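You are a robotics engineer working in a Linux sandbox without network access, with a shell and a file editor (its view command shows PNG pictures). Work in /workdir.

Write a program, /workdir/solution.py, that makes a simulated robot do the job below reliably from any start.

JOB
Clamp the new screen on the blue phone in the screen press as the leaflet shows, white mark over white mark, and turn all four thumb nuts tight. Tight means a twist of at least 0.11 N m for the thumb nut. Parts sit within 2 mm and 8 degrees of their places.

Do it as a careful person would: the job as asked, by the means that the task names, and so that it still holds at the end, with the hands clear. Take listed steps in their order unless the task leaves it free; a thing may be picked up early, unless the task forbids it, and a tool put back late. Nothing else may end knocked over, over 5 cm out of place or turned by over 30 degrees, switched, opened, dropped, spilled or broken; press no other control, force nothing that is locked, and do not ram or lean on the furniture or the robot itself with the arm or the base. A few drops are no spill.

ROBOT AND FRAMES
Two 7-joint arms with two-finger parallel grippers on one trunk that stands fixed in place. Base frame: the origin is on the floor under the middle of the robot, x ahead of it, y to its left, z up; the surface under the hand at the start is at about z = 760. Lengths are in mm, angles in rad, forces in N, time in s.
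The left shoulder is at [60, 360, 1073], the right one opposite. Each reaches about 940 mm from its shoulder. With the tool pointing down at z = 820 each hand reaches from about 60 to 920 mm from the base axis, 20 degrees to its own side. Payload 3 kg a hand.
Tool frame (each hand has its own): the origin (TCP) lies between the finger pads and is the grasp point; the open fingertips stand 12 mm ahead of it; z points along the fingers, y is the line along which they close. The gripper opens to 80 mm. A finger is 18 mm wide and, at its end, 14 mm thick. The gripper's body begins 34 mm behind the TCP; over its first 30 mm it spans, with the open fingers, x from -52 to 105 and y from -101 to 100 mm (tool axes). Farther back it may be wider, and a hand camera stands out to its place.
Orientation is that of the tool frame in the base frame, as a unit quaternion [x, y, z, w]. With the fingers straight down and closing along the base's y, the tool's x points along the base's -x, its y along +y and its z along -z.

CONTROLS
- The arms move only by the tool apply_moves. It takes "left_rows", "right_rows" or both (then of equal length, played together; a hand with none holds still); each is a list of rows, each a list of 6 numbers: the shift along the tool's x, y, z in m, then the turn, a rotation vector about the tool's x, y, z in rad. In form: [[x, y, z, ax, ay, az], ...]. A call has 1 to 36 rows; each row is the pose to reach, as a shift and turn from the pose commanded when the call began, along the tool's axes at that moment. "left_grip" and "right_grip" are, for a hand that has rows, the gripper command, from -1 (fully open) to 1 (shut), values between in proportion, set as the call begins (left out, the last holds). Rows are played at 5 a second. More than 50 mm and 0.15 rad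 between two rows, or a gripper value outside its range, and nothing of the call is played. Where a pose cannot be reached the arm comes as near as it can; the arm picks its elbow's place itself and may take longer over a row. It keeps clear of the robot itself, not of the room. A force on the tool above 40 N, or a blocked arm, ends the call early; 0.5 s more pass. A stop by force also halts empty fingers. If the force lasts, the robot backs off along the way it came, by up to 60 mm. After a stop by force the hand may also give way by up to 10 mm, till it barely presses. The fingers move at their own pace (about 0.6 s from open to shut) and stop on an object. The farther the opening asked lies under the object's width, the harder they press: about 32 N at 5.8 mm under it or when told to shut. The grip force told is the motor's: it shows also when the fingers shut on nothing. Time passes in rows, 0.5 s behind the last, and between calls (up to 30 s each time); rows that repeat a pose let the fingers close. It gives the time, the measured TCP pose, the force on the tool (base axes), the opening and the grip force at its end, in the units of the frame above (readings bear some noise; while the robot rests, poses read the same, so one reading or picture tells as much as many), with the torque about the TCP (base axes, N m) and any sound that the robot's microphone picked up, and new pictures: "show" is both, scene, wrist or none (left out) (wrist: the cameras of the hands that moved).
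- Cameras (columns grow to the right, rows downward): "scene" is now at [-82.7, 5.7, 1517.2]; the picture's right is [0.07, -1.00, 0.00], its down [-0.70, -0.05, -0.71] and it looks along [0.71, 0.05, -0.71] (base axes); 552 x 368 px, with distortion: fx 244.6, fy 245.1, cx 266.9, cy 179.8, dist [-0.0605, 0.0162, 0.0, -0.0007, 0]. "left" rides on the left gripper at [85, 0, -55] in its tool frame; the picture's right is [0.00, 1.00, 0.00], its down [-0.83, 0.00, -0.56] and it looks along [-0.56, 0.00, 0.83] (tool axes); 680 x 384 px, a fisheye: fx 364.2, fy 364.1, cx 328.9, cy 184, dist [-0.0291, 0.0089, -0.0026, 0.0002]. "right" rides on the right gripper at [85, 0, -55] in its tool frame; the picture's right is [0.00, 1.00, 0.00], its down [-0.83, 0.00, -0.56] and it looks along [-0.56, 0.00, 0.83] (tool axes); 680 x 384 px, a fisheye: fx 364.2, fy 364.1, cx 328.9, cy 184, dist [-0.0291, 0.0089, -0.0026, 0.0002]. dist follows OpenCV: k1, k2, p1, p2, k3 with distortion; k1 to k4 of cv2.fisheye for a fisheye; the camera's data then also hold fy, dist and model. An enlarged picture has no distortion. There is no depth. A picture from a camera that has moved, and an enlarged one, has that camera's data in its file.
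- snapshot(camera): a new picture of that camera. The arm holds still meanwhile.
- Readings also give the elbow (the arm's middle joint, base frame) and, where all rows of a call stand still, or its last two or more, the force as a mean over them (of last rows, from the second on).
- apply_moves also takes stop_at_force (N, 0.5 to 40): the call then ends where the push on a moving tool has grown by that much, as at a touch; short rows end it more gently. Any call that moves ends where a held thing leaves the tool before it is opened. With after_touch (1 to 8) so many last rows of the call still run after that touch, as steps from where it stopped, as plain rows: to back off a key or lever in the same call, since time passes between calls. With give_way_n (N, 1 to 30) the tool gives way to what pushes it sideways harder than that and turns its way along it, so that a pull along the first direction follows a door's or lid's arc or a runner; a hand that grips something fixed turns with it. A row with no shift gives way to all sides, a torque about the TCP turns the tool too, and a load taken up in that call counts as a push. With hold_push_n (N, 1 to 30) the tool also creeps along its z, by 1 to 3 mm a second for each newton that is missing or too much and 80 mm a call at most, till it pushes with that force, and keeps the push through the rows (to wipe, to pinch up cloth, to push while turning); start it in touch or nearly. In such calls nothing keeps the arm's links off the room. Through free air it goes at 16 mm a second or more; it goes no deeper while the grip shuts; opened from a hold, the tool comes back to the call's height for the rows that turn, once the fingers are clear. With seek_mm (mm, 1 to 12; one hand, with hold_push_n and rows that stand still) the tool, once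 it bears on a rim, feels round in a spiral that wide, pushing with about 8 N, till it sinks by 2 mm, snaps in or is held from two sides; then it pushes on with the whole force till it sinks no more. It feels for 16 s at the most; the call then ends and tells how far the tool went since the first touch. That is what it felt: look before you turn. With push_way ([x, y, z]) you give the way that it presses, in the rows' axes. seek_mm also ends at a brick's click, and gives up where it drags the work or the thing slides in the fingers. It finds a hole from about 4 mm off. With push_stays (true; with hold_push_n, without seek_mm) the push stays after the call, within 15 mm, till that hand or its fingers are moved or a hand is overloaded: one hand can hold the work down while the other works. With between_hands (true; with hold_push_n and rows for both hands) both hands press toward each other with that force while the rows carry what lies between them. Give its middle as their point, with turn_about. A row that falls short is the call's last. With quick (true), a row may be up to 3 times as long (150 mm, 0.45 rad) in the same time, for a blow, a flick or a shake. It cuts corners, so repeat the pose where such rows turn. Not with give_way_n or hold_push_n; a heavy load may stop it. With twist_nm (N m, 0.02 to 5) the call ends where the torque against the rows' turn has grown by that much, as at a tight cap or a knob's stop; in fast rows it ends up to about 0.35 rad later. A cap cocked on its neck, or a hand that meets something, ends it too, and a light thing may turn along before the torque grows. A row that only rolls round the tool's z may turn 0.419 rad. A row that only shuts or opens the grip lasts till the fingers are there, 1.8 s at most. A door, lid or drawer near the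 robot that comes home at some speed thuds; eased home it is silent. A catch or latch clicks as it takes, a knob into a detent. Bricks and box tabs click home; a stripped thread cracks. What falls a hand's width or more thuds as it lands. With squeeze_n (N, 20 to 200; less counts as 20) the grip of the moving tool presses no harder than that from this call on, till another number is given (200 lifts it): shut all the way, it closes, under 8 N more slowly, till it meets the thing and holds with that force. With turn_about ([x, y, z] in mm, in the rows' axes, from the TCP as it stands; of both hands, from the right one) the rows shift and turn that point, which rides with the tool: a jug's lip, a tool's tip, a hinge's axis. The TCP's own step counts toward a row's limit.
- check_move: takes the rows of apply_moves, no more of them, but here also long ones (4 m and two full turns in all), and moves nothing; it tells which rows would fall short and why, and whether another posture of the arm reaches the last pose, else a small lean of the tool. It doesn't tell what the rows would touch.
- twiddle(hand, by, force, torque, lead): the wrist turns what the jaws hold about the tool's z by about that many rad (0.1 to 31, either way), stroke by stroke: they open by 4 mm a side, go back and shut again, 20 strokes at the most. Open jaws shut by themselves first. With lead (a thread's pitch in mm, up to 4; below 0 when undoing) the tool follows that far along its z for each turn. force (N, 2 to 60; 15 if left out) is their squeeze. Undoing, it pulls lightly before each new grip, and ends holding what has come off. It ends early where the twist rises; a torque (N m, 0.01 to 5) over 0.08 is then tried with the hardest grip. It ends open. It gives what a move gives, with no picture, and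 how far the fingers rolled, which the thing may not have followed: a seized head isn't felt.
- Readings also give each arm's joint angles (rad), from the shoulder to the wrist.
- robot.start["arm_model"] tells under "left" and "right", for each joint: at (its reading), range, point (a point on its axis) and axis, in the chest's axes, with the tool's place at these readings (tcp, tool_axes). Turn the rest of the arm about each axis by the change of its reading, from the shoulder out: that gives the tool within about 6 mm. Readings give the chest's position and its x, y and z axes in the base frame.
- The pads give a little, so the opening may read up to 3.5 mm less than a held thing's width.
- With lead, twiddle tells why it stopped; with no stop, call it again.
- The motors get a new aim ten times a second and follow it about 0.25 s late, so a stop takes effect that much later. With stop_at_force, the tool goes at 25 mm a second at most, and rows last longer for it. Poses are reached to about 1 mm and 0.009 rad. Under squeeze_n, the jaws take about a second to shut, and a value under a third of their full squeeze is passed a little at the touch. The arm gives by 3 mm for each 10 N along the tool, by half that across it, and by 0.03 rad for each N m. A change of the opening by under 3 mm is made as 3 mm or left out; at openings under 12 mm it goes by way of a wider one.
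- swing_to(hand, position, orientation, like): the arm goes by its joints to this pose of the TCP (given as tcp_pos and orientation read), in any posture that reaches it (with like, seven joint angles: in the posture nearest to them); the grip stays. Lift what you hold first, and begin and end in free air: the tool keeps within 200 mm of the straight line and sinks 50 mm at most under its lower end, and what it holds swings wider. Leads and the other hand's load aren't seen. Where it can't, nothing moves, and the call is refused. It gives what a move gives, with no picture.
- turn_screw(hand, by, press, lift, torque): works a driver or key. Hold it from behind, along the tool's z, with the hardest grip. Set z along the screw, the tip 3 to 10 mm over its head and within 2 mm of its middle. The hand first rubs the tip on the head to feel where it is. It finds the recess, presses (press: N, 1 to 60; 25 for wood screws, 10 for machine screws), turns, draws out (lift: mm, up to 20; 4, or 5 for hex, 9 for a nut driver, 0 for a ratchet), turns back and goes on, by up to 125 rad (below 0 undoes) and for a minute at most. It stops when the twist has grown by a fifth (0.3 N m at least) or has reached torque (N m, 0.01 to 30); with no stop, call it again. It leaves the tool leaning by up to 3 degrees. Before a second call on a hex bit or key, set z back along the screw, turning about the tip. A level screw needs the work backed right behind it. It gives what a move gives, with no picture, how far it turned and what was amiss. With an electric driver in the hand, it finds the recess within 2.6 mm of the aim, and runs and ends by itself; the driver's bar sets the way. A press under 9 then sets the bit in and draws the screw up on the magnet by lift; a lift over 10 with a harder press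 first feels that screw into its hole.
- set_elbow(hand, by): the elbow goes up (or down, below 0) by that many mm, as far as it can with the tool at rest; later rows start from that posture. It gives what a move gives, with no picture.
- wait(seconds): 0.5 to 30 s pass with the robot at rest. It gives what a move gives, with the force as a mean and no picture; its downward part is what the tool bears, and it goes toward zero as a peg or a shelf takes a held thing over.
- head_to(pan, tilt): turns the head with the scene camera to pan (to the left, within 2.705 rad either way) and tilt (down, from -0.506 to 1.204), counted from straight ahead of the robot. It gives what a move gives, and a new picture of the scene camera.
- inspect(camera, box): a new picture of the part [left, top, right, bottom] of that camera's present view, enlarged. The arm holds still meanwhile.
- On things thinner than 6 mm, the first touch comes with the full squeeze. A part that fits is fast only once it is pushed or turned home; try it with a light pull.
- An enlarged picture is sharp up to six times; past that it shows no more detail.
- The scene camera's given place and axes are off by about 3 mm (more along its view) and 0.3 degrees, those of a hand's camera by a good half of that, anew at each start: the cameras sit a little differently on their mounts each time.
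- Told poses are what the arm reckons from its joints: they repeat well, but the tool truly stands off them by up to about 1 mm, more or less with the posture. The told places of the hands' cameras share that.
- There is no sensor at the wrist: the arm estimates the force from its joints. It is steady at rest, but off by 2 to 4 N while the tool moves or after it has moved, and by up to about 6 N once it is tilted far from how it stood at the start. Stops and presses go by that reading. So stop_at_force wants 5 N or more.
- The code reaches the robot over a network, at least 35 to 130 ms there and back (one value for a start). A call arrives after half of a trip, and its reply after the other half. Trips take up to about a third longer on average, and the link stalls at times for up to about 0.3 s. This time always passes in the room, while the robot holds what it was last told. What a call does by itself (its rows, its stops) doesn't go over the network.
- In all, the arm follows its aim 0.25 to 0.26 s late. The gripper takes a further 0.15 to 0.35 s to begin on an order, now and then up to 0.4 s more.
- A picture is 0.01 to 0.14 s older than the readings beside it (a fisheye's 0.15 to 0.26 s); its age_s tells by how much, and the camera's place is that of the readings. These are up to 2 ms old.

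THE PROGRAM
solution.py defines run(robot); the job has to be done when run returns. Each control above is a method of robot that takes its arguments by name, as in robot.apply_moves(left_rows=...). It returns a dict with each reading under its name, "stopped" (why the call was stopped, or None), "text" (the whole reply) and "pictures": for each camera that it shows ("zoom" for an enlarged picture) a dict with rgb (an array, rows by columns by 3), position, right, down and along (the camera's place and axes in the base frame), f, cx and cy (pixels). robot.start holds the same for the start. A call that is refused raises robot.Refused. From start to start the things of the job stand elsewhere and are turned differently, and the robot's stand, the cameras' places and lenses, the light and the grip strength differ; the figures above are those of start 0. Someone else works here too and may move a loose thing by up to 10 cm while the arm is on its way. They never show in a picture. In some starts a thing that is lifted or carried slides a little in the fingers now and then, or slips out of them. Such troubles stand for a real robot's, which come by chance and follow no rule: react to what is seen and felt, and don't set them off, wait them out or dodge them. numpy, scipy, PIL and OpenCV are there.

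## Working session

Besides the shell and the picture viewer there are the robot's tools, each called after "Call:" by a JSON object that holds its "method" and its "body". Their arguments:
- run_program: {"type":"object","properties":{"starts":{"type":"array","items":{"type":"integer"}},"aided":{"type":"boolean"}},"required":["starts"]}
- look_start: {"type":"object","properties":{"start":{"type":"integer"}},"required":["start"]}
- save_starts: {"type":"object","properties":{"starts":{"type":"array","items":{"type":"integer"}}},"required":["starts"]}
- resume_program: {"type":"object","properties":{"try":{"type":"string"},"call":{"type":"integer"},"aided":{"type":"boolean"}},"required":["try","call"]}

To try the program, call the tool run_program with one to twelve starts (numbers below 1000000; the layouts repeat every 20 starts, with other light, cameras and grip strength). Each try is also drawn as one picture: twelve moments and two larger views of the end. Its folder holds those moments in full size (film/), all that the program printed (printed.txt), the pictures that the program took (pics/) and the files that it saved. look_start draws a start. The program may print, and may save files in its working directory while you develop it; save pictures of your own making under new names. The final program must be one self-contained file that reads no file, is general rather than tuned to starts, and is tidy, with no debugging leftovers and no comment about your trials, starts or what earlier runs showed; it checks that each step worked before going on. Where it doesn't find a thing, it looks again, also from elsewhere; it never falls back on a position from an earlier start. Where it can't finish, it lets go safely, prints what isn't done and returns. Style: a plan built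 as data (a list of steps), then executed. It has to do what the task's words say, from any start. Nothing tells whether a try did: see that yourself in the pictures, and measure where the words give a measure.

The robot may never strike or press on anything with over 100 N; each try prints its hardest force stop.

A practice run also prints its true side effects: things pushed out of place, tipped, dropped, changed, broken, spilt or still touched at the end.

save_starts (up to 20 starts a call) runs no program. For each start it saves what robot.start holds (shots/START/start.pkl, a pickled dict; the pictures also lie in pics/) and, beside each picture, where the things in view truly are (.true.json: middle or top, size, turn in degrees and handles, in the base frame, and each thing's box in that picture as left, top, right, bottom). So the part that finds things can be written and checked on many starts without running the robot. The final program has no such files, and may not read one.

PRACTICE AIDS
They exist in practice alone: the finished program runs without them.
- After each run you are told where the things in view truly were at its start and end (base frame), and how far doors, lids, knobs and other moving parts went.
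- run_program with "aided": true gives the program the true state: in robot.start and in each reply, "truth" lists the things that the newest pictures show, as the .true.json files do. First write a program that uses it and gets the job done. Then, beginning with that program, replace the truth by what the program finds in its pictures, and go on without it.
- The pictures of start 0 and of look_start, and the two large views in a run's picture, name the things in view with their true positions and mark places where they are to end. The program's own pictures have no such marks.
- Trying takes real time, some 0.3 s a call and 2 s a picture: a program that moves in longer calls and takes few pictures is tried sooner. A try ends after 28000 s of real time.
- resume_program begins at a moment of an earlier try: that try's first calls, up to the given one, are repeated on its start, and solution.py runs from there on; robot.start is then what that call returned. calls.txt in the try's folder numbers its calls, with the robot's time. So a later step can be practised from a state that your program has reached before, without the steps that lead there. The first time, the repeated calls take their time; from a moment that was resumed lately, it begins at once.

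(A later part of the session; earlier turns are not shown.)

```bash
cd /workdir && cat src/c_survey.py src/d_hand.py
```

```text
# ---------------------------------------------------------------------------------------- survey

TABLE_Z = 760
BOARD_Z = TABLE_Z + BOARD.height
LYING_FLAT = (3, 3, 3, 0.001, 0.001, 0.05)
LYING_ANYHOW = (3, 3, 4, 0.2, 0.2, 0.15)
HALF_TURN = np.radians(np.arange(-90, 90, 3))


class Thing:
    """A part that lies somewhere, and how often each hand has failed with it."""

    def __init__(self, part, place):
        self.part, self.place, self.failures = part, place, Counter()

    def box(self, grow=0):
        return self.part.box(self.place, grow)


def find_board(top):
    guess = spot(top, BOARD.rim, BOARD_Z, np.radians(np.arange(-30, 31)), 1, 3)[0].place
    return refine([top], BOARD, level(guess, TABLE_Z), (5, 5, 10, 0.006, 0.006, 0.02), 5)


def find_press(top, board):
    spots = spot(top, PRESS.rim, BOARD_Z + PRESS.DECK, HALF_TURN, 12, 2)
    guesses = [level(s.place, BOARD_Z) for s in spots if on_bench(board, s.place)][:5]
    fits = [locate(top, PRESS, [guess], [3 * X, 3 * Y], 1, LYING_FLAT) for guess in guesses]
    return max(fits, key=lambda fit: fit.support, default=Fit(board, 0.0))


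def find_leaflet(top, board):
    guess = board @ pose((BOARD.size[0] / 2 + 10, 0, 5))
    return locate(top, LEAFLET, [guess], [30 * X, 150 * Y], 1.5, (3, 3, 0.1, 0.001, 0.001, 0.02))


def on_bench(board, place):
    """Whether a place lies on the board or close to it."""
    x, y, _ = carry(inv(board), place[:3, 3])
    return -200 < x < 260 and abs(y) < 455


def grid(xs, ys, z):
    return [(x, y, z) for x in xs for y in ys]


def tell_flat(top, place, grey):
    """Which of the five flat parts has its top face at this place, and which way round."""

    def fitted(part):
        guess = pose(-part.height * Z) @ place
        return locate(top, part, [guess, guess @ pose(turn=np.pi * Z)], [2 * X, 2 * Y], 1, LYING_FLAT)

    red, green, blue = np.median(top.colours(place, grid(np.linspace(-55, 55, 9), (-15, 0, 15), 0)), 0) / grey
    border = (top.colours(place, loop(rounded(132, 51, 6), 0, 3)[:, :3]) / grey).mean(1)
    if red > 1.6 * green:
        part = BED_PAD
    elif green > 1.25 * red and green > 1.4 * blue:
        part = CUSHION
    elif fitted(PHONE).support > 0.75:
        part = PHONE
    else:
        part = SCREEN if np.percentile(border, 10) < 1.05 else PLATE
    return Thing(part, fitted(part).place)


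def find_things(top, board, blockers, z=BOARD_Z):
    """The loose parts that lie at about height z in a view from above."""
    grey = np.median(top.colours(board, grid(np.linspace(-120, 120, 13), np.linspace(-310, 310, 31), 6)), 0)
    things = []

    def spots(edges, height, headings, shrink, least):
        for found in spot(top, edges, z + height, headings, 40, shrink):
            middle = found.place[:3, 3]
            taken = blockers + [thing.box(3) for thing in things]
            if found.support > least and on_bench(board, found.place):
                if not any(box.hides(top.camera[:3, 3], middle) for box in taken):
                    yield found.place

    def tint(place, points):
        return np.median(top.colours(place, points), 0) / grey

    for place in spots(loop(rounded(138, 57, 8), 0, 3), 10, HALF_TURN, 2, 0.8):
        things.append(tell_flat(top, place, grey))
    for place in spots(BAR.top, 10, HALF_TURN, 1.5, 0.66):
        red, _, blue = tint(place, grid(np.linspace(-30, 30, 9), (-4, 0, 4), 0))
        if blue > 1.7 * red:
            things.append(Thing(BAR, pose(-BAR.height * Z) @ place))
    knob = np.vstack([loop(polygon(12.8, 40), 0, 9), loop(polygon(3.3, 16), 0, 9)])
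    for part, edges, ring, least in ((NUT, knob, 8, 0.72), (WASHER, WASHER.top, 6.2, 0.66)):
        for place in spots(edges, part.height - 1, [0], 1, least):
            red, _, blue = tint(place, loop(polygon(ring, 12), 0, 9)[:, :3])
            if blue < 1.4 * red:
                things.append(Thing(part, pose(-part.height * Z) @ place))
    return things


def postures(part, place, heights):
    """Ways in which a part may lie near a place: turned a little, tipped, or higher or lower."""
    length, width, height = part.size
    if part.symmetry:
        tips = [(0, 0), (6 / width, 0), (-6 / width, 0), (0, 7 / length), (0, -7 / length)]
        turns = [pose(turn=angle * Z) @ pose(turn=(*tip, 0)) for tip in tips for angle in (-0.08, -0.04, 0, 0.04, 0.08)]
    else:
        turns = [pose()] + [pose(turn=(*tip, 0)) for angle in (0.15, 0.55) for tip in polygon(angle, 8)]
    return [pose(rise * Z) @ place @ pose(height * Z) @ turn @ pose(-height * Z) for turn in turns for rise in heights]


class Scene:
    """What is known of the bench. The places of laid parts are kept in the frame of the press."""

    def __init__(self, board, leaflet, press):
        self.board, self.leaflet, self.press = board, leaflet, press
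        self.loose, self.laid, self.risers = [], [], []

    def shift(self, change):
        self.board, self.leaflet, self.press = (change @ place for place in (self.board, self.leaflet, self.press))
        for thing in self.loose:
            thing.place = change @ thing.place

    def floors(self):
        return [Box(self.board, (-600, -900, -50), (600, 900, 0)), BOARD.box(self.board)] + self.risers

    def stack(self):
        return [thing.part.box(self.press @ thing.place) for thing in self.laid]

    def walls(self):
        """The leaflet, and the two ends of the room that the job may take up."""
        ends = [Box(self.board @ pose(y * Y), (-600, -100, 0), (600, 100, 150)) for y in (-620, 620)]
        return [LEAFLET.box(self.leaflet)] + ends

    def posts(self):
        posts = [(stud, PRESS.STUD_TOP) for stud in PRESS.STUDS] + [(pin, PRESS.PIN_TOP) for pin in PRESS.PINS]
        return [Box(self.press @ pose((*at, 0)), (-3, -3, 0), (3, 3, top)) for at, top in posts]

    def supports(self):
        """What the fingertips may come very near to."""
        return self.floors() + [PRESS.box(self.press)] + self.stack()

    def obstacles(self, besides=None):
        """What the hand should keep well away from."""
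        return self.walls() + self.posts() + [thing.box(1) for thing in self.loose if thing is not besides]

    def in_press(self, thing):
        return (np.abs(carry(inv(self.press), thing.place[:3, 3])[:2]) < PRESS.size[:2] / 2).all()

    def renew(self, things):
        """Take over a new list of loose things, but keep what is known of those that have not moved."""
        known, self.loose = self.loose, [thing for thing in self.loose if self.in_press(thing)]
        for thing in things:
            same = [old for old in known if old.part is thing.part and norm((old.place - thing.place)[:2, 3]) < 9]
            self.loose.append(same[0] if same and same[0] not in self.loose else thing)


# ---------------------------------------------------------------------------------------- hands

DOWN = np.diag([-1.0, 1.0, -1.0, 1.0])
TIP = 12
SQUEEZE = 20
GUARD = 6


def tool_at(stance):
    """A stance is x, y, z, the unwrapped yaw, and the lean about the base's x and y."""
    return pose(stance[:3], (*stance[4:], 0)) @ pose(turn=stance[3] * Z) @ DOWN


def stance_of(tool, near_yaw):
    axis = np.cross(-Z, tool[:3, 2])
    lean = axis / np.sinc(np.arcsin(min(norm(axis), 1)) / np.pi)
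    yaw = heading(pose(turn=-lean) @ tool @ DOWN)
    return np.array([*tool[:3, 3], near_yaw + wrap(yaw - near_yaw), *lean[:2]])


def between(stances, step, turn):
    """The stances after the first, with as many put between them as the step and the turn ask for."""
    path = []
    for start, end in zip(stances, stances[1:]):
        change = end - start
        count = max(1, int(np.ceil(max(norm(change[:3]) / step, (abs(change[3]) + norm(change[4:])) / turn))))
        path += [start + change * (k + 1) / count for k in range(count)]
    return path


def finger_boxes(tool, opening):
    sections = ((9, 15, -6, TIP), (10, 21, -16, -6), (10, 27, -45, -16))
    return [Box(tool @ pose(turn=turn * Z), (-x, opening / 2, low), (x, opening / 2 + thick, high))
            for turn in (0, np.pi) for x, thick, low, high in sections]


@lru_cache(maxsize=None)
def hand_skin(opening):
    """Points all over the fingers, the gripper's body, its camera and the wrist, in the tool's frame."""
    body = (((-22, -90, -40), (22, 90, -33)), ((-22, -98, -45), (22, 98, -40)), ((-22, -102, -105), (22, 102, -45)),
            ((-52, -15, -82), (-22, 15, -45)), ((22, -14, -85), (108, 14, -47)))
    return np.vstack([box.skin(4) for box in finger_boxes(pose(), opening)] +
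                     [Box(pose(), low, high).skin(12) for low, high in body] +
                     [Box(pose(), (-50, -50, -260), (50, 50, -105)).skin(35)])


def room(tool, opening, boxes):
    """How far the hand keeps from the nearest of the boxes."""
    points = carry(tool, hand_skin(round(opening)))
    low, high = points.min(0) - 12, points.max(0) + 12
    near = [box for box in boxes if (box.low < high).all() and (box.high > low).all()]
    inside = [points[((points > box.low - 12) & (points < box.high + 12)).all(1)] for box in near]
    return min([12.0] + [box.distance(some).min() for box, some in zip(near, inside) if len(some)])


def camera_of(picture):
    return frame(picture["position"], np.c_[picture["right"], picture["down"], picture["along"]])


def zoom_box(lens, points):
    """The box of a camera's picture that holds these points, which are given in the camera's frame."""
    off_axis = np.maximum(norm(points[:, :2], axis=1), 1e-9)
    if lens.get("model") == "fisheye":
        radius, terms = np.minimum(np.arctan2(off_axis, points[:, 2]), 1.3), lens["dist"]
    else:
        radius, terms = off_axis / points[:, 2], lens["dist"][:2]
    radius = radius * np.polyval([*terms[::-1], 1], radius ** 2)
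    at = lens["f"] * points[:, :2] * (radius / off_axis)[:, None] + (lens["cx"], lens["cy"])
    size = np.array(lens["rgb"].shape[1::-1])
    low, high = np.clip(at.min(0), 0, size - 20), np.clip(at.max(0), 20, size)
    return [int(v) for v in (*low, *np.maximum(high, low + 20))]


class Hand:
    """One arm with its gripper and its camera."""

    def __init__(self, robot, side):
        self.robot, self.side, self.sign = robot, side, 1 if side == "left" else -1
        self.read(robot.start)
        self.aim = self.stance
        self.lens = robot.start["pictures"][side]
        self.mount = inv(self.tool) @ camera_of(self.lens)
        self.camera_error = np.zeros(6)
        self.calibrated = False
        self.steady = False

    def read(self, reply):
        axes = Rotation.from_quat(reply[f"{self.side}_orientation"]).as_matrix()
        self.tool = frame(reply[f"{self.side}_tcp_pos"], axes)
        self.opening = reply[f"{self.side}_gripper_width"]
        self.force = np.array(reply[f"{self.side}_wrist_force"])
        self.stance = stance_of(self.tool, self.bearing(self.tool) + self.sign * reply[f"{self.side}_joint angles"][6])

    def take_over(self, reply):
        """Go on from wherever a call has left the tool."""
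        self.read(reply)
        self.aim, self.steady = self.stance, False

    def has(self, part):
        return -4 < self.opening - part.size[1] < 2

    def from_shoulder(self, tool):
        return carry(tool, -210 * Z)[:2] - (60, 360 * self.sign)

    def bearing(self, tool):
        return np.arctan2(*self.from_shoulder(tool)[::-1])

    def easy_yaw(self, tool):
        """The yaw that puts the wrist in the middle of its range."""
        return self.bearing(tool) - self.sign * np.pi / 4

    def stance_for(self, tool):
        return stance_of(tool, self.easy_yaw(tool))

    def upright(self, place):
        """The easiest pose of the tool over a place."""
        tool = pose(place[:3, 3] + TIP * Z) @ DOWN
        return frame(tool[:3, 3], (pose(turn=self.easy_yaw(tool) * Z) @ DOWN)[:3, :3])

    def strain(self, tool):
        """Zero for a pose that is easy to reach, growing toward the arm's limits."""
        reach, roll = norm(self.from_shoulder(tool)), abs(self.stance_for(tool)[3] - self.easy_yaw(tool))
        if not 270 < reach < 830 or roll > 2.8:
            return np.inf
        return max(0, reach - 740) / 15 + max(0, 360 - reach) / 15 + 10 * max(0, roll - 2.2)

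    def rows(self, start, stances):
        steps = [inv(tool_at(start)) @ tool_at(stance) for stance in stances]
        return [[float(v) for v in (*step[:3, 3] / 1000, *turn_of(step))] for step in steps]

    def can_follow(self, stances):
        path = between([self.aim, *stances], 400, 1.2)
        reply = self.robot.check_move(**{f"{self.side}_rows": self.rows(self.aim, path)})
        return "fall short" not in reply["text"]

    def move(self, stances, step=40, opening=None, **options):
        """Go through the stances. Returns why the move was stopped, or None."""
        if opening is not None:
            options[f"{self.side}_grip"] = float(np.clip(1 - opening / 40, -1, 1))
        path = between([self.aim, *stances], step, 0.14)
        while path:
            count = sum(1 for _ in takewhile(lambda stance: abs(stance[3] - self.aim[3]) < 2.9, path[:36]))
            reply = self.robot.apply_moves(**{f"{self.side}_rows": self.rows(self.aim, path[:count])}, **options)
            self.take_over(reply)
            goal, path = path[count - 1], path[count:]
            if reply["stopped"] or norm(self.stance[:3] - goal[:3]) > 8:
                return reply["stopped"] or "the arm fell short"
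            self.aim = goal
        return None

    def go(self, *stances, **options):
        stopped = self.move(stances, **options)
        if stopped:
            raise Setback(f"the {self.side} arm was stopped: {stopped}")

    def feel_to(self, stance, slow=8):
        """Go straight to a stance under the force guard, the last mm slowly. Returns how far it fell short."""
        length = norm(stance[:3] - self.aim[:3])
        early = between([self.aim, stance + (self.aim - stance) * slow / length], 5, 0.1) if length > slow else []
        late = between([(early or [self.aim])[-1], stance], 2, 0.1)
        stopped = self.move(early + late, stop_at_force=GUARD)
        return norm(self.stance[:3] - stance[:3]) if stopped else 0.0

    def rest(self):
        """Let the arm come to rest, and bring the reckoned aim toward what it then reads."""
        if not self.steady:
            self.read(self.robot.wait(seconds=0.5))
            self.aim = self.aim + 0.2 * (self.stance - self.aim)
            self.steady = True

    def grip(self, opening, squeeze=SQUEEZE):
        self.move([self.aim] * 3, opening=opening, squeeze_n=squeeze)

    def camera(self, tool, told_axes, error):
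        """The true pose of the camera whose axes were told, given the error of its mount."""
        turn = tool[:3, :3] @ pose(turn=error[3:])[:3, :3] @ tool[:3, :3].T
        return frame(carry(tool, self.mount[:3, 3] + error[:3]), turn @ told_axes)

    def look(self, box, blockers=()):
        """An enlarged picture of a box."""
        self.rest()
        corners = carry(inv(self.tool @ self.mount), box.corners())
        picture = self.robot.inspect(camera=self.side, box=zoom_box(self.lens, corners))["pictures"]["zoom"]
        camera = self.camera(self.tool, camera_of(picture)[:3, :3], self.camera_error)
        blockers = finger_boxes(self.tool, self.opening) + list(blockers)
        return View(picture["rgb"], camera, picture["f"], (picture["cx"], picture["cy"]), blockers)
```

```bash
cd /workdir && cat src/e_planner.py src/g_plan.py dev/dbg.py dev/pv.py
```

```text
# ---------------------------------------------------------------------------------------- grasps

Grasp = namedtuple("Grasp", "tool opening")
STAND_OFF = 50


def backed(tool, distance):
    return tool @ pose(-distance * Z)


def alike(part, seat):
    """The poses in which a part sits in its seat equally well."""
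    count = part.symmetry or 12
    return [seat @ pose(turn=k * 2 * np.pi / count * Z) for k in range(count)]


def holds(part):
    """The ways to hold a part across its width, as a drawback and the tool's pose in the part's frame."""
    if part.symmetry:
        turns, pitches = (0, np.pi), (0,)
        shifts, leans = (0, -7, 7, -14, 14, -21, 21), (0, -0.05, 0.05, -0.09, 0.09, -0.14, 0.14, -0.2, 0.2)
    else:
        turns, pitches = np.arange(24) * np.pi / 12, (0, -0.2, 0.2, -0.4, 0.4)
        shifts, leans = (0,), (0, -0.15, 0.15)
    for turn, pitch, shift, lean in product(turns, pitches, shifts, leans):
        for rise in (0, 1.5, 3, -1.5):
            tips = part.collar + 1.2 + rise
            if tips + abs(lean) * part.size[1] / 2 <= part.height - 2:
                drawback = 0.12 * abs(shift) + 25 * abs(lean) + 10 * abs(pitch) + 0.7 * abs(rise)
                aim = pose((shift, 0, tips), turn * Z) @ DOWN @ pose(turn=(lean, pitch, 0))
                yield drawback, backed(aim, TIP)


def crowding(scene, tool, opening, besides=None):
    """Zero where the hand has plenty of room, infinite where it would touch something."""
    if room(tool, opening, scene.supports()) < 0.3:
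        return np.inf
    gap = room(tool, opening, scene.obstacles(besides))
    return np.inf if gap < 1 else max(0, 7 - gap) ** 2 / 4


def grasps(scene, hand, thing, seat):
    """The few best grasps with which the hand can take a thing and bring it to the seat."""
    part, options, found = thing.part, [], []
    for drawback, hold in holds(part):
        tool = thing.place @ hold
        drawback += hand.strain(tool) + 0.4 * abs(hand.stance_for(tool)[3] - hand.aim[3])
        if seat is not None and drawback < np.inf:
            drawback += min(hand.strain(place @ hold) for place in alike(part, seat)[::1 if part.symmetry else 4])
        options += [(drawback + cramped, Grasp(tool, part.size[1] + spare)) for spare, cramped in ((10, 0), (5, 2))]
    for drawback, grasp in sorted(options, key=lambda option: option[0]):
        if drawback == np.inf or len(found) >= 3 and drawback > found[2][0]:
            break
        for distance in (0, 12, STAND_OFF):
            if drawback < np.inf:
                drawback += crowding(scene, backed(grasp.tool, distance), grasp.opening, thing) / (1 + distance / 6)
        if drawback < np.inf:
            found = sorted(found + [(drawback, grasp)], key=lambda option: option[0])
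    return [grasp for _, grasp in found[:8]]


def free_spot(scene, hands, part):
    """A place on the board where these hands can leave a part and take it up again."""
    boxes = scene.obstacles() + scene.risers + [PRESS.box(scene.press)]
    reach = part.size[:2] / 2 + (0 if part.symmetry else 15, 15)
    footprint = Box(pose(), (*-reach, 0), (*reach, 1)).skin(8)

    def merit(place):
        gap = min(box.distance(carry(place, footprint)).min() for box in boxes)
        return min(gap, 30) - sum(hand.strain(hand.upright(place)) for hand in hands)

    spots = product(np.arange(-100, 101, 20), np.arange(-260, 261, 20), (0, np.pi / 2))
    return max((scene.board @ pose((x, y, BOARD.height), turn * Z) for x, y, turn in spots), key=merit)


# ---------------------------------------------------------------------------------------- the plan

Step = namedtuple("Step", "name action arguments")
ATTEMPTS = 5
LENGTHWISE = np.pi / 2
BED_Z = PRESS.DECK
PHONE_Z = BED_Z + BED_PAD.height
SCREEN_Z = PHONE_Z + PHONE.height - 2
CUSHION_Z = SCREEN_Z + SCREEN.height
PLATE_Z = CUSHION_Z + CUSHION.height
BAR_Z = PLATE_Z + PLATE.height
WASHER_Z = BAR_Z + BAR.height
NUT_Z = WASHER_Z + WASHER.height
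CROSSWISE = {"far left": (43, 40), "near right": (-43, -40), "far right": (43, -40), "near left": (-43, 40)}

PLAN = [
    Step("survey the bench", Job.survey, ()),
    Step("calibrate the right camera", Job.calibrate, ("right",)),
    Step("calibrate the left camera", Job.calibrate, ("left",)),
    Step("lay the bed pad", Job.lay, (BED_PAD, 0, 0, BED_Z, LENGTHWISE)),
    Step("lay the phone", Job.lay, (PHONE, 0, 0, PHONE_Z, LENGTHWISE)),
    Step("lay the screen, mark over mark", Job.lay, (SCREEN, 0, 0, SCREEN_Z, LENGTHWISE)),
    Step("lay the cushion pad", Job.lay, (CUSHION, 0, 0, CUSHION_Z, LENGTHWISE)),
    Step("lay the press plate", Job.lay, (PLATE, 0, 0, PLATE_Z, LENGTHWISE)),
    Step("lay the right bar", Job.lay, (BAR, 0, -40, BAR_Z)),
    Step("lay the left bar", Job.lay, (BAR, 0, 40, BAR_Z)),
    *(Step(f"lay the {name} washer", Job.lay, (WASHER, *stud, WASHER_Z)) for name, stud in CROSSWISE.items()),
    *(step for name, stud in CROSSWISE.items() for step in (
        Step(f"set the {name} nut on its stud", Job.lay, (NUT, *stud, NUT_SET)),
        Step(f"run the {name} nut down", Job.run_down, (stud, NUT_Z)))),
    *(Step(f"turn the {name} nut to {torque} N m", Job.tighten, (stud, torque))
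      for torque in (0.06, 0.16, 0.16) for name, stud in CROSSWISE.items()),
]


def attempt(job, action, *arguments):
    """Do one thing. Returns whether it worked."""
    try:
        action(job, *arguments)
    except (Setback, job.robot.Refused) as setback:
        print(f"Setback: {setback}.")
        return False
    return True


def run(robot):
    job = Job(robot)
    for number, step in enumerate(PLAN):
        dbg("==", step.name)  # DBG
        if not any((k == 0 or attempt(job, Job.recover)) and attempt(job, step.action, *step.arguments)
                   for k in range(ATTEMPTS)):
            print("Not done:", "; ".join(step.name for step in PLAN[number:]))
            break
    else:
        print("The screen is clamped and all four nuts are tight.")
    attempt(job, Job.finish)


# DEBUG HELPERS
import pickle, time
from PIL import Image
np.set_printoptions(precision=2, suppress=True, linewidth=200)
_N = [0]
_LOG = open("log.txt", "w")
def show(T): return f'{T[:3,3]} h {np.degrees(heading(T)):.1f} t {np.degrees(slope(T)):.1f}'
def delta(T): return f'{T[:3,3]} {np.degrees(turn_of(T)).round(1)}'
def dbg(*a, pic=None):
    tag = ""
    if pic:
        _N[0] += 1
        v, items = pic
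        tag = f"#{_N[0]}"
        pickle.dump(dict(jpg=cv2.imencode(".png", v.rgb)[1], camera=v.camera, focal=v.focal, centre=v.centre,
                         blockers=[(b.place, b.half) for b in v.blockers],
                         items=[(getattr(s, "name", "press"), p) for s, p in items]), open(f"v{_N[0]:03d}.pk", "wb"))
    print(*a, tag, file=_LOG, flush=True)
_print = print
def print(*a, **k):
    _print(*a, **k)
    if "file" not in k: _print(*a, file=_LOG, flush=True)

_STD = ('clock', 'left_', 'right_', 'chest', 'head', 'left joints', 'right joints')
class Spy:
    """Logs every call."""
    def __init__(s, robot): s._r = robot; s.calls = 0; s.start = robot.start; s.Refused = robot.Refused; s.f = open("replies.txt", "w"); s.last = robot.start
    def __getattr__(s, name):
        fn = getattr(s._r, name)
        def call(**k):
            s.calls += 1
            o = fn(**k)
            side = next((d for d in ("left", "right") if d + "_rows" in k or k.get("hand") == d), None)
            ex = " | ".join(l for l in o["text"].split("\n") if not l.startswith(_STD))[:300] if name != "inspect" else ""
            ks = {a: (len(b), np.array(b[-1]) * [1000, 1000, 1000, 1, 1, 1]) if "rows" in a else b for a, b in k.items()}
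            rd = [o.get("clock")] + ([np.array(o[side + "_tcp_pos"]), np.array(o[side + "_wrist_force"]), o[side + "_gripper_width"], np.array(o[side + "_joint angles"])] if side and side + "_tcp_pos" in o else [])
            _print(s.calls, name, ks, *rd, ex, file=s.f, flush=True)
            if o.get("truth"): s.truth = o["truth"]
            if "clock" in o: s.last = o
            return o
        return call
def truth(job, *names):
    T = getattr(job.robot, "truth", [])
    dbg("  TRUE", [(t["name"].split()[-1], t["centre"], t["yaw"], t["tilt"], t["foot_top_z"]) for t in T if any(n in t["name"] for n in names)])
def save_state(job, number):
    r = job.robot
    for o in (job, *job.hands.values()): o.robot = None
    class P(pickle.Pickler):
        def persistent_id(s, o): return o.name if isinstance(o, Part) else ("class", o.__name__) if isinstance(o, type) and o.__name__ in ("Job", "Hand", "Scene", "Thing", "Box", "Load") else None
    with open(f"state{number:02d}.pk", "wb") as f: P(f).dump(job)
    for o in (job, *job.hands.values()): o.robot = r
    dbg("   state", number, "call", r.calls, "clock", r.last.get("clock"))
def load_state(robot, path):
    class U(pickle.Unpickler):
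        def persistent_load(s, i): return globals()[i[1]] if isinstance(i, tuple) else next(p for p in globals().values() if isinstance(p, Part) and p.name == i)
    job = U(open(path, "rb")).load()
    for o in (job, *job.hands.values()): o.robot = robot
    return job
# usage: pv.py rundir n n n ... [cols=4] [sc=.7]
exec(open('/workdir/dev/lib.py').read())
SHAPES={p.name:p for p in(BED_PAD,PHONE,SCREEN,CUSHION,PLATE,BAR,WASHER,NUT)};SHAPES['press']=PRESS
def load(d,n):
    D=pickle.load(open(f'{d}/v{int(n):03d}.pk','rb'))
    v=View(cv2.imdecode(D['jpg'],1),D['camera'],D['focal'],D['centre'],[Box(p,-h,h) for p,h in D['blockers']])
    return v,[(SHAPES[s],p) for s,p in D['items']]
if __name__=='__main__':
    o=dict(a.split('=') for a in sys.argv[1:] if '=' in a);ims=[];d=None
    for a in sys.argv[1:]:
        if '=' in a: continue
        if not a.isdigit(): d='runs/'+a;continue
        v,it=load(d,a);im=drawfit(v,it,1,float(o.get('gam',.8)));cv2.putText(im,d[5:]+' #'+a,(5,25),0,.8,(255,255,0),2);ims.append(im)
    sheet(ims,int(o.get('cols',4)),sc=float(o.get('sc',.7)))
```

```bash
cd /workdir && cat src/f_job.py
```

```text
# ---------------------------------------------------------------------------------------- the job

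Load = namedtuple("Load", "hand part grip")
TRAVEL_Z = 890
PARK = (380, 440, 1050)
PITCH = 1.0
NUT_SET = PRESS.STUD_TOP - 4
PRESS_STAYS = (1, 1, 0.5, 0.003, 0.003, 0.01)


def raised(stance, z):
    return np.array([*stance[:2], max(stance[2], z), *stance[3:]])


class Job:
    """The steps of the plan, and what they share."""

    def __init__(self, robot):
        self.robot = robot
        self.hands = {side: Hand(robot, side) for side in ("left", "right")}
        self.out = set(self.hands.values())
        self.scene = self.load = None

    # ------------------------------------------------------------------------------------ moving

    def route(self, hand, goal):
        """The stances that lead to a goal above everything and around the leaflet."""
        if self.scene is None:
            return [goal]
        up, over = raised(hand.aim, TRAVEL_Z), raised(goal, TRAVEL_Z)
        safe_x = self.scene.leaflet[0, 3] - 90
        around = [np.array([min(stance[0], safe_x), *stance[1:]]) for stance in (up, over)]
        routes = [[up, over, goal], [up, *around, over, goal]]
        if self.load is None and norm(goal[:3] - hand.aim[:3]) < 120:
            routes.insert(0, [goal])
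        boxes = self.scene.obstacles() + self.scene.supports()

        def clearance(stances):
            return min(room(tool_at(stance), hand.opening, boxes) for stance in between([hand.aim, *stances], 20, 0.2))

        best = max(routes, key=lambda stances: min(clearance(stances), 5))
        return [stance for stance, last in zip(best, [hand.aim, *best]) if norm(stance - last) > 0] or [goal]

    def travel(self, hand, tool, opening=None):
        self.park(self.out - {hand})
        self.out.add(hand)
        hand.go(*self.route(hand, hand.stance_for(tool)), opening=opening)

    def park(self, hands):
        for hand in sorted(hands, key=lambda hand: hand.side):
            hand.go(*self.route(hand, np.array([PARK[0], hand.sign * PARK[1], PARK[2], 0, 0, 0])))
            self.out.discard(hand)

    def step_back(self, hand, opening=None):
        """Open the fingers, if asked, and draw them straight back."""
        if opening is not None:
            hand.grip(opening)
        hand.go(stance_of(backed(tool_at(hand.aim), STAND_OFF), hand.aim[3]))

    # ------------------------------------------------------------------------------------ looking

    def survey(self):
        """Find the board, the press, the leaflet and the loose parts with the head camera."""
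        self.park(self.out)
        lens = self.robot.head_to(pan=0, tilt=0.9)["pictures"]["scene"]
        views = []
        for x, y in product((370, 690), (-360, 30, 420)):
            corners = carry(inv(camera_of(lens)), grid((x - 165, x + 165), (y - 200, y + 200), BOARD_Z))
            picture = self.robot.inspect(camera="scene", box=zoom_box(lens, corners))["pictures"]["zoom"]
            views.append(View(picture["rgb"], camera_of(picture), picture["f"], (picture["cx"], picture["cy"])))
        bench = (220, -560), (900, 620), BOARD_Z + 4
        seen = find_board(from_above(views, *bench))
        if seen.support < 0.4:
            raise Setback("the board is not to be seen")
        board = self.scene.board if self.scene else level(seen.place, TABLE_Z)
        for view in views:
            view.camera = board @ inv(seen.place) @ view.camera
        top = from_above(views, *bench)
        press = find_press(top, board)
        if self.scene is None:
            if press.support < 0.5:
                raise Setback("the press is not to be seen")
            self.scene = Scene(board, find_leaflet(top, board).place, level(press.place, BOARD_Z))
        elif press.support > 0.5 and norm((press.place - self.scene.press)[:2, 3]) > 5:
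            self.scene.press = level(press.place, self.scene.press[2, 3])
        self.scene.renew(find_things(top, board, [LEAFLET.box(self.scene.leaflet), PRESS.box(self.scene.press)]))
        dbg("survey", round(seen.support, 2), round(press.support, 2), [t.part.name[-5:] for t in self.scene.loose])  # DBG

    def calibrate(self, side):
        """Learn how a hand's camera sits by looking at the press from three sides."""
        hand, scene = self.hands[side], self.scene
        first = not any(other.calibrated for other in self.hands.values())
        tools, views, places = [], [], []
        hand.camera_error = np.zeros(6)
        for turn in (0, 1.57, 3.0):
            above = pose(scene.press[:3, 3] + 140 * Z, -hand.sign * turn * Z) @ pose(-12 * X) @ DOWN
            self.travel(hand, above, opening=0)
            view = hand.look(Box(scene.press, (-62, -94, PRESS.DECK), (62, 94, PRESS.STUD_TOP - 15)))
            guesses = [scene.press @ pose(z * Z, angle * Z) for z in (-8, 0, 8) for angle in (-0.02, 0, 0.02)]
            fit = locate(view, PRESS, guesses, [21 * X, 21 * Y], 1.5, (5, 5, 8, 0.01, 0.01, 0.03))
            if fit.support < 0.55:
                raise Setback(f"the {side} camera does not see the press")
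            tools, views, places = tools + [hand.tool], views + [view], places + [fit.place]

        def solve(z):
            terms = np.vstack([np.c_[-tool[:3, :3], X, Y] for tool in tools])
            rough = np.linalg.lstsq(terms, np.concatenate([place[:3, 3] - z * Z for place in places]), rcond=None)[0]
            press = pose((*rough[3:], z), heading(places[0]) * Z)

            def unpack(x):
                return x[:6] + (*rough[:3], 0, 0, 0), press @ pose((*x[6:8], 0), x[8:])

            def model(x):
                error, place = unpack(x)
                return place, [hand.camera(tool, view.camera[:3, :3], error) for tool, view in zip(tools, views)]

            x, support = align(views, PRESS, model, (3, 3, 3, 0.005, 0.005, 0.005, 3, 3, 0.002, 0.002, 0.02), 1.5)
            if support < 0.55:
                raise Setback(f"the {side} camera's views of the press do not agree")
            dbg("calibrate", side, round(support, 2), unpack(x)[0][:3], unpack(x)[0][3:] * 1000, show(unpack(x)[1]))  # DBG
            return unpack(x)

        error, press = solve(scene.press[2, 3])
        if first:
            error, press = solve(self.touch_deck(hand, press))
            scene.shift(pose((press - scene.press)[:3, 3]))
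        scene.press = level(press, press[2, 3])
        hand.camera_error, hand.calibrated = error, True

    def touch_deck(self, hand, press):
        """The height of the press, as the shut fingertips feel it."""
        deck = press[:3, 3] + (PRESS.DECK + TIP) * Z
        hand.go(np.array([*deck + 40 * Z, -hand.sign * np.pi / 2, 0, 0]))
        if not hand.feel_to(hand.aim - (0, 0, 65, 0, 0, 0), slow=35):
            raise Setback("the fingers do not touch the press")
        hand.rest()
        higher = hand.stance[2] - deck[2]
        dbg("touch", round(higher, 2), hand.force)  # DBG
        self.step_back(hand)
        return press[2, 3] + (higher if abs(higher) > 1 else 0)

    def update_press(self, view):
        """Follow the press, which is loose, in a picture that shows it."""
        view.blockers += self.scene.stack()
        fit = locate(view, PRESS, [self.scene.press], [4 * X, 4 * Y], 1, PRESS_STAYS)
        dbg("  press", round(fit.support, 2), show(fit.place), pic=(view, [(PRESS, fit.place)]))  # DBG
        if fit.support < 0.45:
            raise Setback("the press is not where it was")
        return fit.place

    # ------------------------------------------------------------------------------------ taking

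    def choose(self, part, seat):
        """A loose part of this kind, a hand for it, and a grasp."""
        things = [thing for thing in self.scene.loose if thing.part is part]

        def effort(pair):
            thing, hand = pair
            tool = hand.upright(thing.place)
            return (hand.strain(tool) + norm(hand.from_shoulder(tool)) / 200 + (hand not in self.out) +
                    (0 if seat is None else hand.strain(hand.upright(seat))) +
                    20 * sum(thing.failures.values()) + 10 * thing.failures[hand] - 100 * self.scene.in_press(thing))

        for thing, hand in sorted(product(things, self.hands.values()), key=effort):
            for grasp in grasps(self.scene, hand, thing, seat)[:1]:
                return thing, hand, grasp
        return None

    def measure(self, hand, thing, tool):
        """A first look at a thing, from beside the tool's pose. Its close neighbours are measured too."""
        part, scene = thing.part, self.scene
        above = pose((*thing.place[:2, 3], max(TRAVEL_Z, thing.place[2, 3] + 90)), hand.stance_for(tool)[3] * Z) @ DOWN
        aside = min((above @ pose(y * Y) for y in (-55, 55)),
                    key=lambda at: hand.strain(at) + crowding(scene, at, 80) + at[0, 3] / 1000)
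        self.travel(hand, aside, opening=min(80, part.size[1] + 10))
        view = hand.look(thing.box(35), [] if scene.in_press(thing) else [PRESS.box(scene.press)])
        guesses = postures(part, level(thing.place, thing.place[2, 3]), (-6, 0, 6))
        if part.symmetry == 1:
            guesses += [guess @ pose(turn=np.pi * Z) for guess in guesses]
        fit = locate(view, part, guesses, [14 * X, 14 * Y], 1.3, LYING_ANYHOW)
        dbg("look1", part.name, hand.side, round(fit.support, 2), show(fit.place), pic=(view, [(part, fit.place)]))  # DBG
        if fit.support < 0.65:
            raise Setback(f"the {part.name} is not where it was")
        thing.place = fit.place
        for other in scene.loose:
            if other is not thing and thing.box().distance(other.box().skin(10)).min() < 30:
                fit = locate(view, other.part, postures(other.part, other.place, (0,)), [6 * X, 6 * Y], 1.3, LYING_FLAT)
                other.place = fit.place if fit.support > 0.8 else other.place
        return view

    def reachable_grasp(self, hand, thing, seat):
        for grasp in grasps(self.scene, hand, thing, seat):
            way = self.route(hand, hand.stance_for(backed(grasp.tool, STAND_OFF)))
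            if hand.can_follow(way + [hand.stance_for(grasp.tool)]):
                return grasp
        raise Setback(f"the {hand.side} hand finds no way to grasp the {thing.part.name}")

    def take(self, thing, hand, grasp, seat):
        """Measure a thing in two looks, grasp it and lift it."""
        part, scene = thing.part, self.scene
        thing.failures[hand] += 1
        first_view = self.measure(hand, thing, grasp.tool)
        grasp = self.reachable_grasp(hand, thing, seat)
        self.travel(hand, backed(grasp.tool, STAND_OFF), opening=grasp.opening)
        view = hand.look(thing.box(12))
        fit = refine([first_view, view], part, thing.place, LYING_ANYHOW, 3)
        dbg("look2", round(fit.support, 2), show(fit.place), pic=(view, [(part, fit.place)]))  # DBG
        if fit.support < 0.6:
            raise Setback(f"the {part.name} has moved")
        thing.place = fit.place
        grasp = self.reachable_grasp(hand, thing, seat)
        self.travel(hand, backed(grasp.tool, STAND_OFF - 10), opening=grasp.opening)
        dbg("grasp", hand.stance_for(grasp.tool), grasp.opening, "hold", stance_of(inv(thing.place) @ grasp.tool, 0),  # DBG
            "room", round(room(grasp.tool, grasp.opening, scene.obstacles(thing)), 1))  # DBG
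        if hand.feel_to(hand.stance_for(grasp.tool)) > 1.5:
            self.step_back(hand)
            raise Setback(f"the fingers met something on the way to the {part.name}")
        hand.grip(0)
        if not hand.has(part):
            self.step_back(hand, grasp.opening)
            raise Setback(f"the fingers missed the {part.name}")
        grip = inv(hand.tool) @ thing.place
        self.load = Load(hand, part, pose(-carry(grip, (part.height + part.collar) / 2 * Z)[1] * Y) @ grip)
        scene.loose.remove(thing)
        if thing.place[2, 3] > scene.board[2, 3] + 11 and slope(thing.place) < 0.03 and not scene.in_press(thing):
            scene.risers.append(Box(thing.place, (*5 - part.size[:2] / 2, -8), (*part.size[:2] / 2 - 5, 0)))
        dbg("gripped", hand.opening, hand.force)  # DBG
        self.step_back(hand)

    def fetch(self, part, seat):
        """Get a part into a hand that reaches the seat, by way of the other hand if need be."""
        choice = self.choose(part, seat)
        if choice is None and (choice := self.choose(part, None)):
            self.take(*choice, None)
            self.put_aside(self.hands.values())
            choice = self.choose(part, seat)
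        if choice is None:
            raise Setback(f"no {part.name} is in sight and in reach")
        self.take(*choice, seat)

    # ------------------------------------------------------------------------------------ laying

    def best_pose(self, seat):
        """Of the equal ways to seat the load, the one that suits the arm best."""
        hand, part, grip = self.load

        def effort(place):
            tool = pose(8 * Z) @ place @ inv(grip)
            turn = abs(hand.stance_for(tool)[3] - hand.aim[3])
            return hand.strain(tool) + min(crowding(self.scene, tool, hand.opening + 8), 50) + 0.3 * turn

        return min(alike(part, seat), key=effort)

    def see_load(self):
        """Measure how the load sits in the fingers."""
        hand, part, grip = self.load
        view = hand.look(part.box(hand.tool @ grip, 8))
        place = hand.tool @ grip
        kept = locate(view, part, [place], [5 * hand.tool[:3, 0]], 0.7, (1.5, 1.5, 0.4, 0.03, 0.015, 0.15))
        spans = [12 * hand.tool[:3, 0], 6 * hand.tool[:3, 2]]
        square = hand.tool @ frame(grip[:3, 3], (DOWN @ level(DOWN @ grip, 0))[:3, :3])
        tips = [pose(turn=angle * (inv(base) @ hand.tool)[:3, 1]) for base in (place, square)
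                for angle in np.linspace(-0.3, 0.3, 11)]
        slid = locate(view, part, [base @ tip for base, tip in zip([place] * 11 + [square] * 11, tips)], spans, 1, LYING_ANYHOW)
        fit = slid if slid.support > kept.support + 0.08 else kept
        dbg("  load", round(kept.support, 2), delta(inv(place) @ kept.place), "|", round(slid.support, 2), delta(inv(place) @ slid.place), pic=(view, [(part, fit.place)]))  # DBG
        if fit.support < 0.45 or not hand.has(part):
            raise Setback(f"the {part.name} is not to be seen in the fingers")
        self.load = Load(hand, part, inv(hand.tool) @ fit.place)
        return part.box(fit.place)

    def lowest(self, tool, hand):
        """The tool's pose, raised as far as the fingertips need to stay clear of what lies below."""
        for rise in np.arange(-0.3, 9, 0.4):
            if min(room(pose(rise * Z) @ tool, hand.opening + spare, self.scene.supports()) for spare in (2, 9)) > 0.3:
                break
        return pose(rise * Z) @ tool

    def let_go(self):
        hand, part, grip = self.load
        thing, self.load = Thing(part, hand.tool @ grip), None
        self.scene.loose.append(thing)
        self.step_back(hand, part.size[1] + 8)
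        return thing

    def put_aside(self, hands):
        """Leave the load on a free spot of the board."""
        hand, part, grip = self.load
        tool = self.best_pose(free_spot(self.scene, hands, part)) @ inv(grip)
        self.travel(hand, pose(STAND_OFF * Z) @ tool)
        hand.feel_to(hand.stance_for(self.lowest(tool, hand)), slow=15)
        self.let_go()

    def set_in(self, seat):
        """Bring the load over its seat in the press, line it up by sight, lower it and let go."""
        hand, part, scene = self.load.hand, self.load.part, self.scene
        seat = inv(scene.press) @ self.best_pose(scene.press @ seat)
        guide = PRESS.STUD_TOP + 4 if part in (BAR, WASHER, NUT) else PRESS.PIN_TOP

        def tool_for(press, height):
            place = press @ pose((height - seat[2, 3]) * Z) @ seat
            if not part.symmetry:
                place = place @ pose(turn=heading(inv(place) @ hand.tool @ self.load.grip) * Z) if lined else place
            return place @ inv(self.load.grip)

        lined = False
        self.travel(hand, tool_for(scene.press, PRESS.STUD_TOP + 10))
        if guide + 6 < PRESS.STUD_TOP + 10 and hand.feel_to(hand.stance_for(tool_for(scene.press, guide + 6)), slow=1):
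            self.step_back(hand)
            raise Setback(f"the {part.name} met something above the press")
        lined = True
        for _ in range(4):
            load_box = self.see_load()
            press = self.update_press(hand.look(Box(scene.press, (-56, -88, 16), (56, 88, 60)), [load_box]))
            scene.press = level(press, scene.press[2, 3])
            hover = hand.stance_for(tool_for(press, guide + 6))
            change = hover - hand.aim
            hand.go(hover, step=10)
            dbg("  hover", change[:3], change[3:] * 1000)  # DBG
            if norm(change[:3]) < 3 and norm(change[3:]) < 0.04:
                goal = hand.stance_for(self.lowest(tool_for(press, seat[2, 3]), hand))
                short = hand.feel_to(goal, slow=12)
                dbg("  down", round(short, 1), (hand.stance - goal)[:3], hand.force)  # DBG
                if short < 1.5:
                    return self.let_go()
                hand.go(hover)
        self.put_aside([hand])
        raise Setback(f"the {part.name} does not go into its seat")

    def is_seated(self, hand, thing, seat):
        """Look at a thing that was just let go. If it sits well, it counts as laid."""
        part, scene = thing.part, self.scene
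        view = hand.look(part.box(scene.press @ seat, 22))
        near = min(alike(part, scene.press @ seat), key=lambda place: abs(heading(inv(place) @ thing.place)))
        guess = near if part.symmetry else level(thing.place, near[2, 3])
        fit = locate(view, part, [guess], [2 * X, 2 * Y], 0.7, (1.5, 1.5, 1, 0.02, 0.015, 0.1))
        press = scene.press
        if part in (PHONE, SCREEN):
            view.blockers.append(part.box(fit.place))
            press = self.update_press(view)
            view.blockers = view.blockers[:6]
        off = inv(seat) @ inv(press) @ fit.place
        rises = carry(off, part.foot[:, :3])[:, 2] - part.collar
        dbg("check", round(fit.support, 2), delta(off), rises.min().round(2), rises.max().round(2), pic=(view, [(part, fit.place)]))  # DBG
        play, rise = (0.9, 1.3) if part is SCREEN else (1.8, 2.5)
        if fit.support > 0.55 and np.abs(off[:2, 3]).max() < play and np.abs(rises).max() < rise:
            scene.loose.remove(thing)
            scene.laid.append(Thing(part, level(inv(press) @ fit.place, seat[2, 3])))
            return True
        fit = locate(view, part, postures(part, guess, (0, 6, 12)), [10 * X, 10 * Y], 1, LYING_ANYHOW)
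        thing.place = fit.place if fit.support > 0.55 else thing.place
        return False

    def lay(self, part, x, y, z, angle=0.0):
        """Put a part into the press at this place in the press's frame."""
        seat = pose((x, y, z), angle * Z)
        if part is SCREEN:
            seat = level(self.scene.laid[-1].place, z)
        for _ in range(4):
            if self.load is None:
                self.fetch(part, self.scene.press @ seat)
            hand = self.load.hand
            if self.is_seated(hand, self.set_in(seat), seat):
                return
            print(f"The {part.name} does not sit well; taking it up again.")
        raise Setback(f"the {part.name} does not sit well")

    # ------------------------------------------------------------------------------------ screwing

    def nut_on(self, stud):
        return min((thing for thing in self.scene.laid if thing.part is NUT),
                   key=lambda thing: norm(thing.place[:2, 3] - stud))

    def see_nut(self, hand, nut):
        """Measure how high a nut stands on its stud. Returns the tool's pose for turning it."""
        scene = self.scene
        view = hand.look(NUT.box(scene.press @ nut.place, 45))
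        guesses = [scene.press @ nut.place @ pose(z * Z, k * np.pi / 18 * Z) for z in (-4, -2, 0, 2) for k in range(3)]
        fit = locate(view, NUT, guesses, [3 * X, 3 * Y], 0.7, (1, 1, 2, 0.02, 0.02, 0.2))
        dbg("nut", round(fit.support, 2), delta(inv(scene.press) @ fit.place), pic=(view, [(NUT, fit.place)]))  # DBG
        if fit.support < 0.6:
            raise Setback("a thumb nut is not to be seen on its stud")
        nut.place = level(nut.place, (inv(scene.press) @ fit.place)[2, 3])
        return pose(fit.place[:3, 3] + (NUT.collar + 3 + TIP) * Z, hand.aim[3] * Z) @ DOWN

    def grasp_nut(self, nut):
        """Bring the open fingers around a nut on its stud."""
        place = self.scene.press @ nut.place
        hand = min(self.hands.values(), key=lambda hand: hand.strain(hand.upright(place)) + (hand not in self.out))
        above = pose(place[:3, 3] + (STAND_OFF + 20) * Z, TURNING_YAW[hand.side] * Z) @ DOWN
        self.travel(hand, above, opening=NUT.size[1] + 9)
        goal = hand.stance_for(self.see_nut(hand, nut))
        hand.go(raised(goal, goal[2] + 20))
        if hand.feel_to(goal) > 1.5:
            self.step_back(hand)
            raise Setback("the fingers met something at a thumb nut")
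        hand.grip(NUT.size[1] + 9, squeeze=200)
        return hand

    def turn(self, hand, angle, torque):
        """Turn the nut between the fingers by an angle. Returns whether the torque was reached first."""
        while angle > 0.1:
            reply = self.robot.twiddle(hand=hand.side, by=min(angle, 31), force=15, torque=torque, lead=PITCH)
            hand.take_over(reply)
            dbg("twiddle", round(angle, 1), torque, reply["fingers rolled"], reply["strokes"], reply["stopped"], hand.stance, reply["clock"])  # DBG
            if reply["stopped"]:
                return "torque" in reply["stopped"]
            angle -= max(float(reply["fingers rolled"]), 1)
        return False

    def run_down(self, stud, z):
        """Turn a nut down its stud till it stands just above the height z."""
        nut = self.nut_on(stud)
        for _ in range(4):
            hand = self.grasp_nut(nut)
            self.turn(hand, 2 * np.pi * max(nut.place[2, 3] - z - 0.5, 0.5) / PITCH, 0.06)
            self.step_back(hand)
            self.see_nut(hand, nut)
            if nut.place[2, 3] < z + 1.5:
                return
        raise Setback("a thumb nut does not run down its stud")

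    def tighten(self, stud, torque):
        """Turn a nut till it takes the torque."""
        nut = self.nut_on(stud)
        hand = self.grasp_nut(nut)
        tight = self.turn(hand, 6 * np.pi, torque)
        self.step_back(hand)
        if not tight:
            raise Setback("a thumb nut does not get tight")

    # ------------------------------------------------------------------------------------ mishaps

    def recover(self):
        """Take stock after a setback."""
        if self.load and not self.load.hand.has(self.load.part):
            self.load = None
        self.survey()

    def finish(self):
        """Put down whatever is held and draw both hands back."""
        if self.load:
            self.put_aside([self.load.hand])
        self.park(self.out)


TURNING_YAW = {"left": -0.8, "right": 0.0}
```

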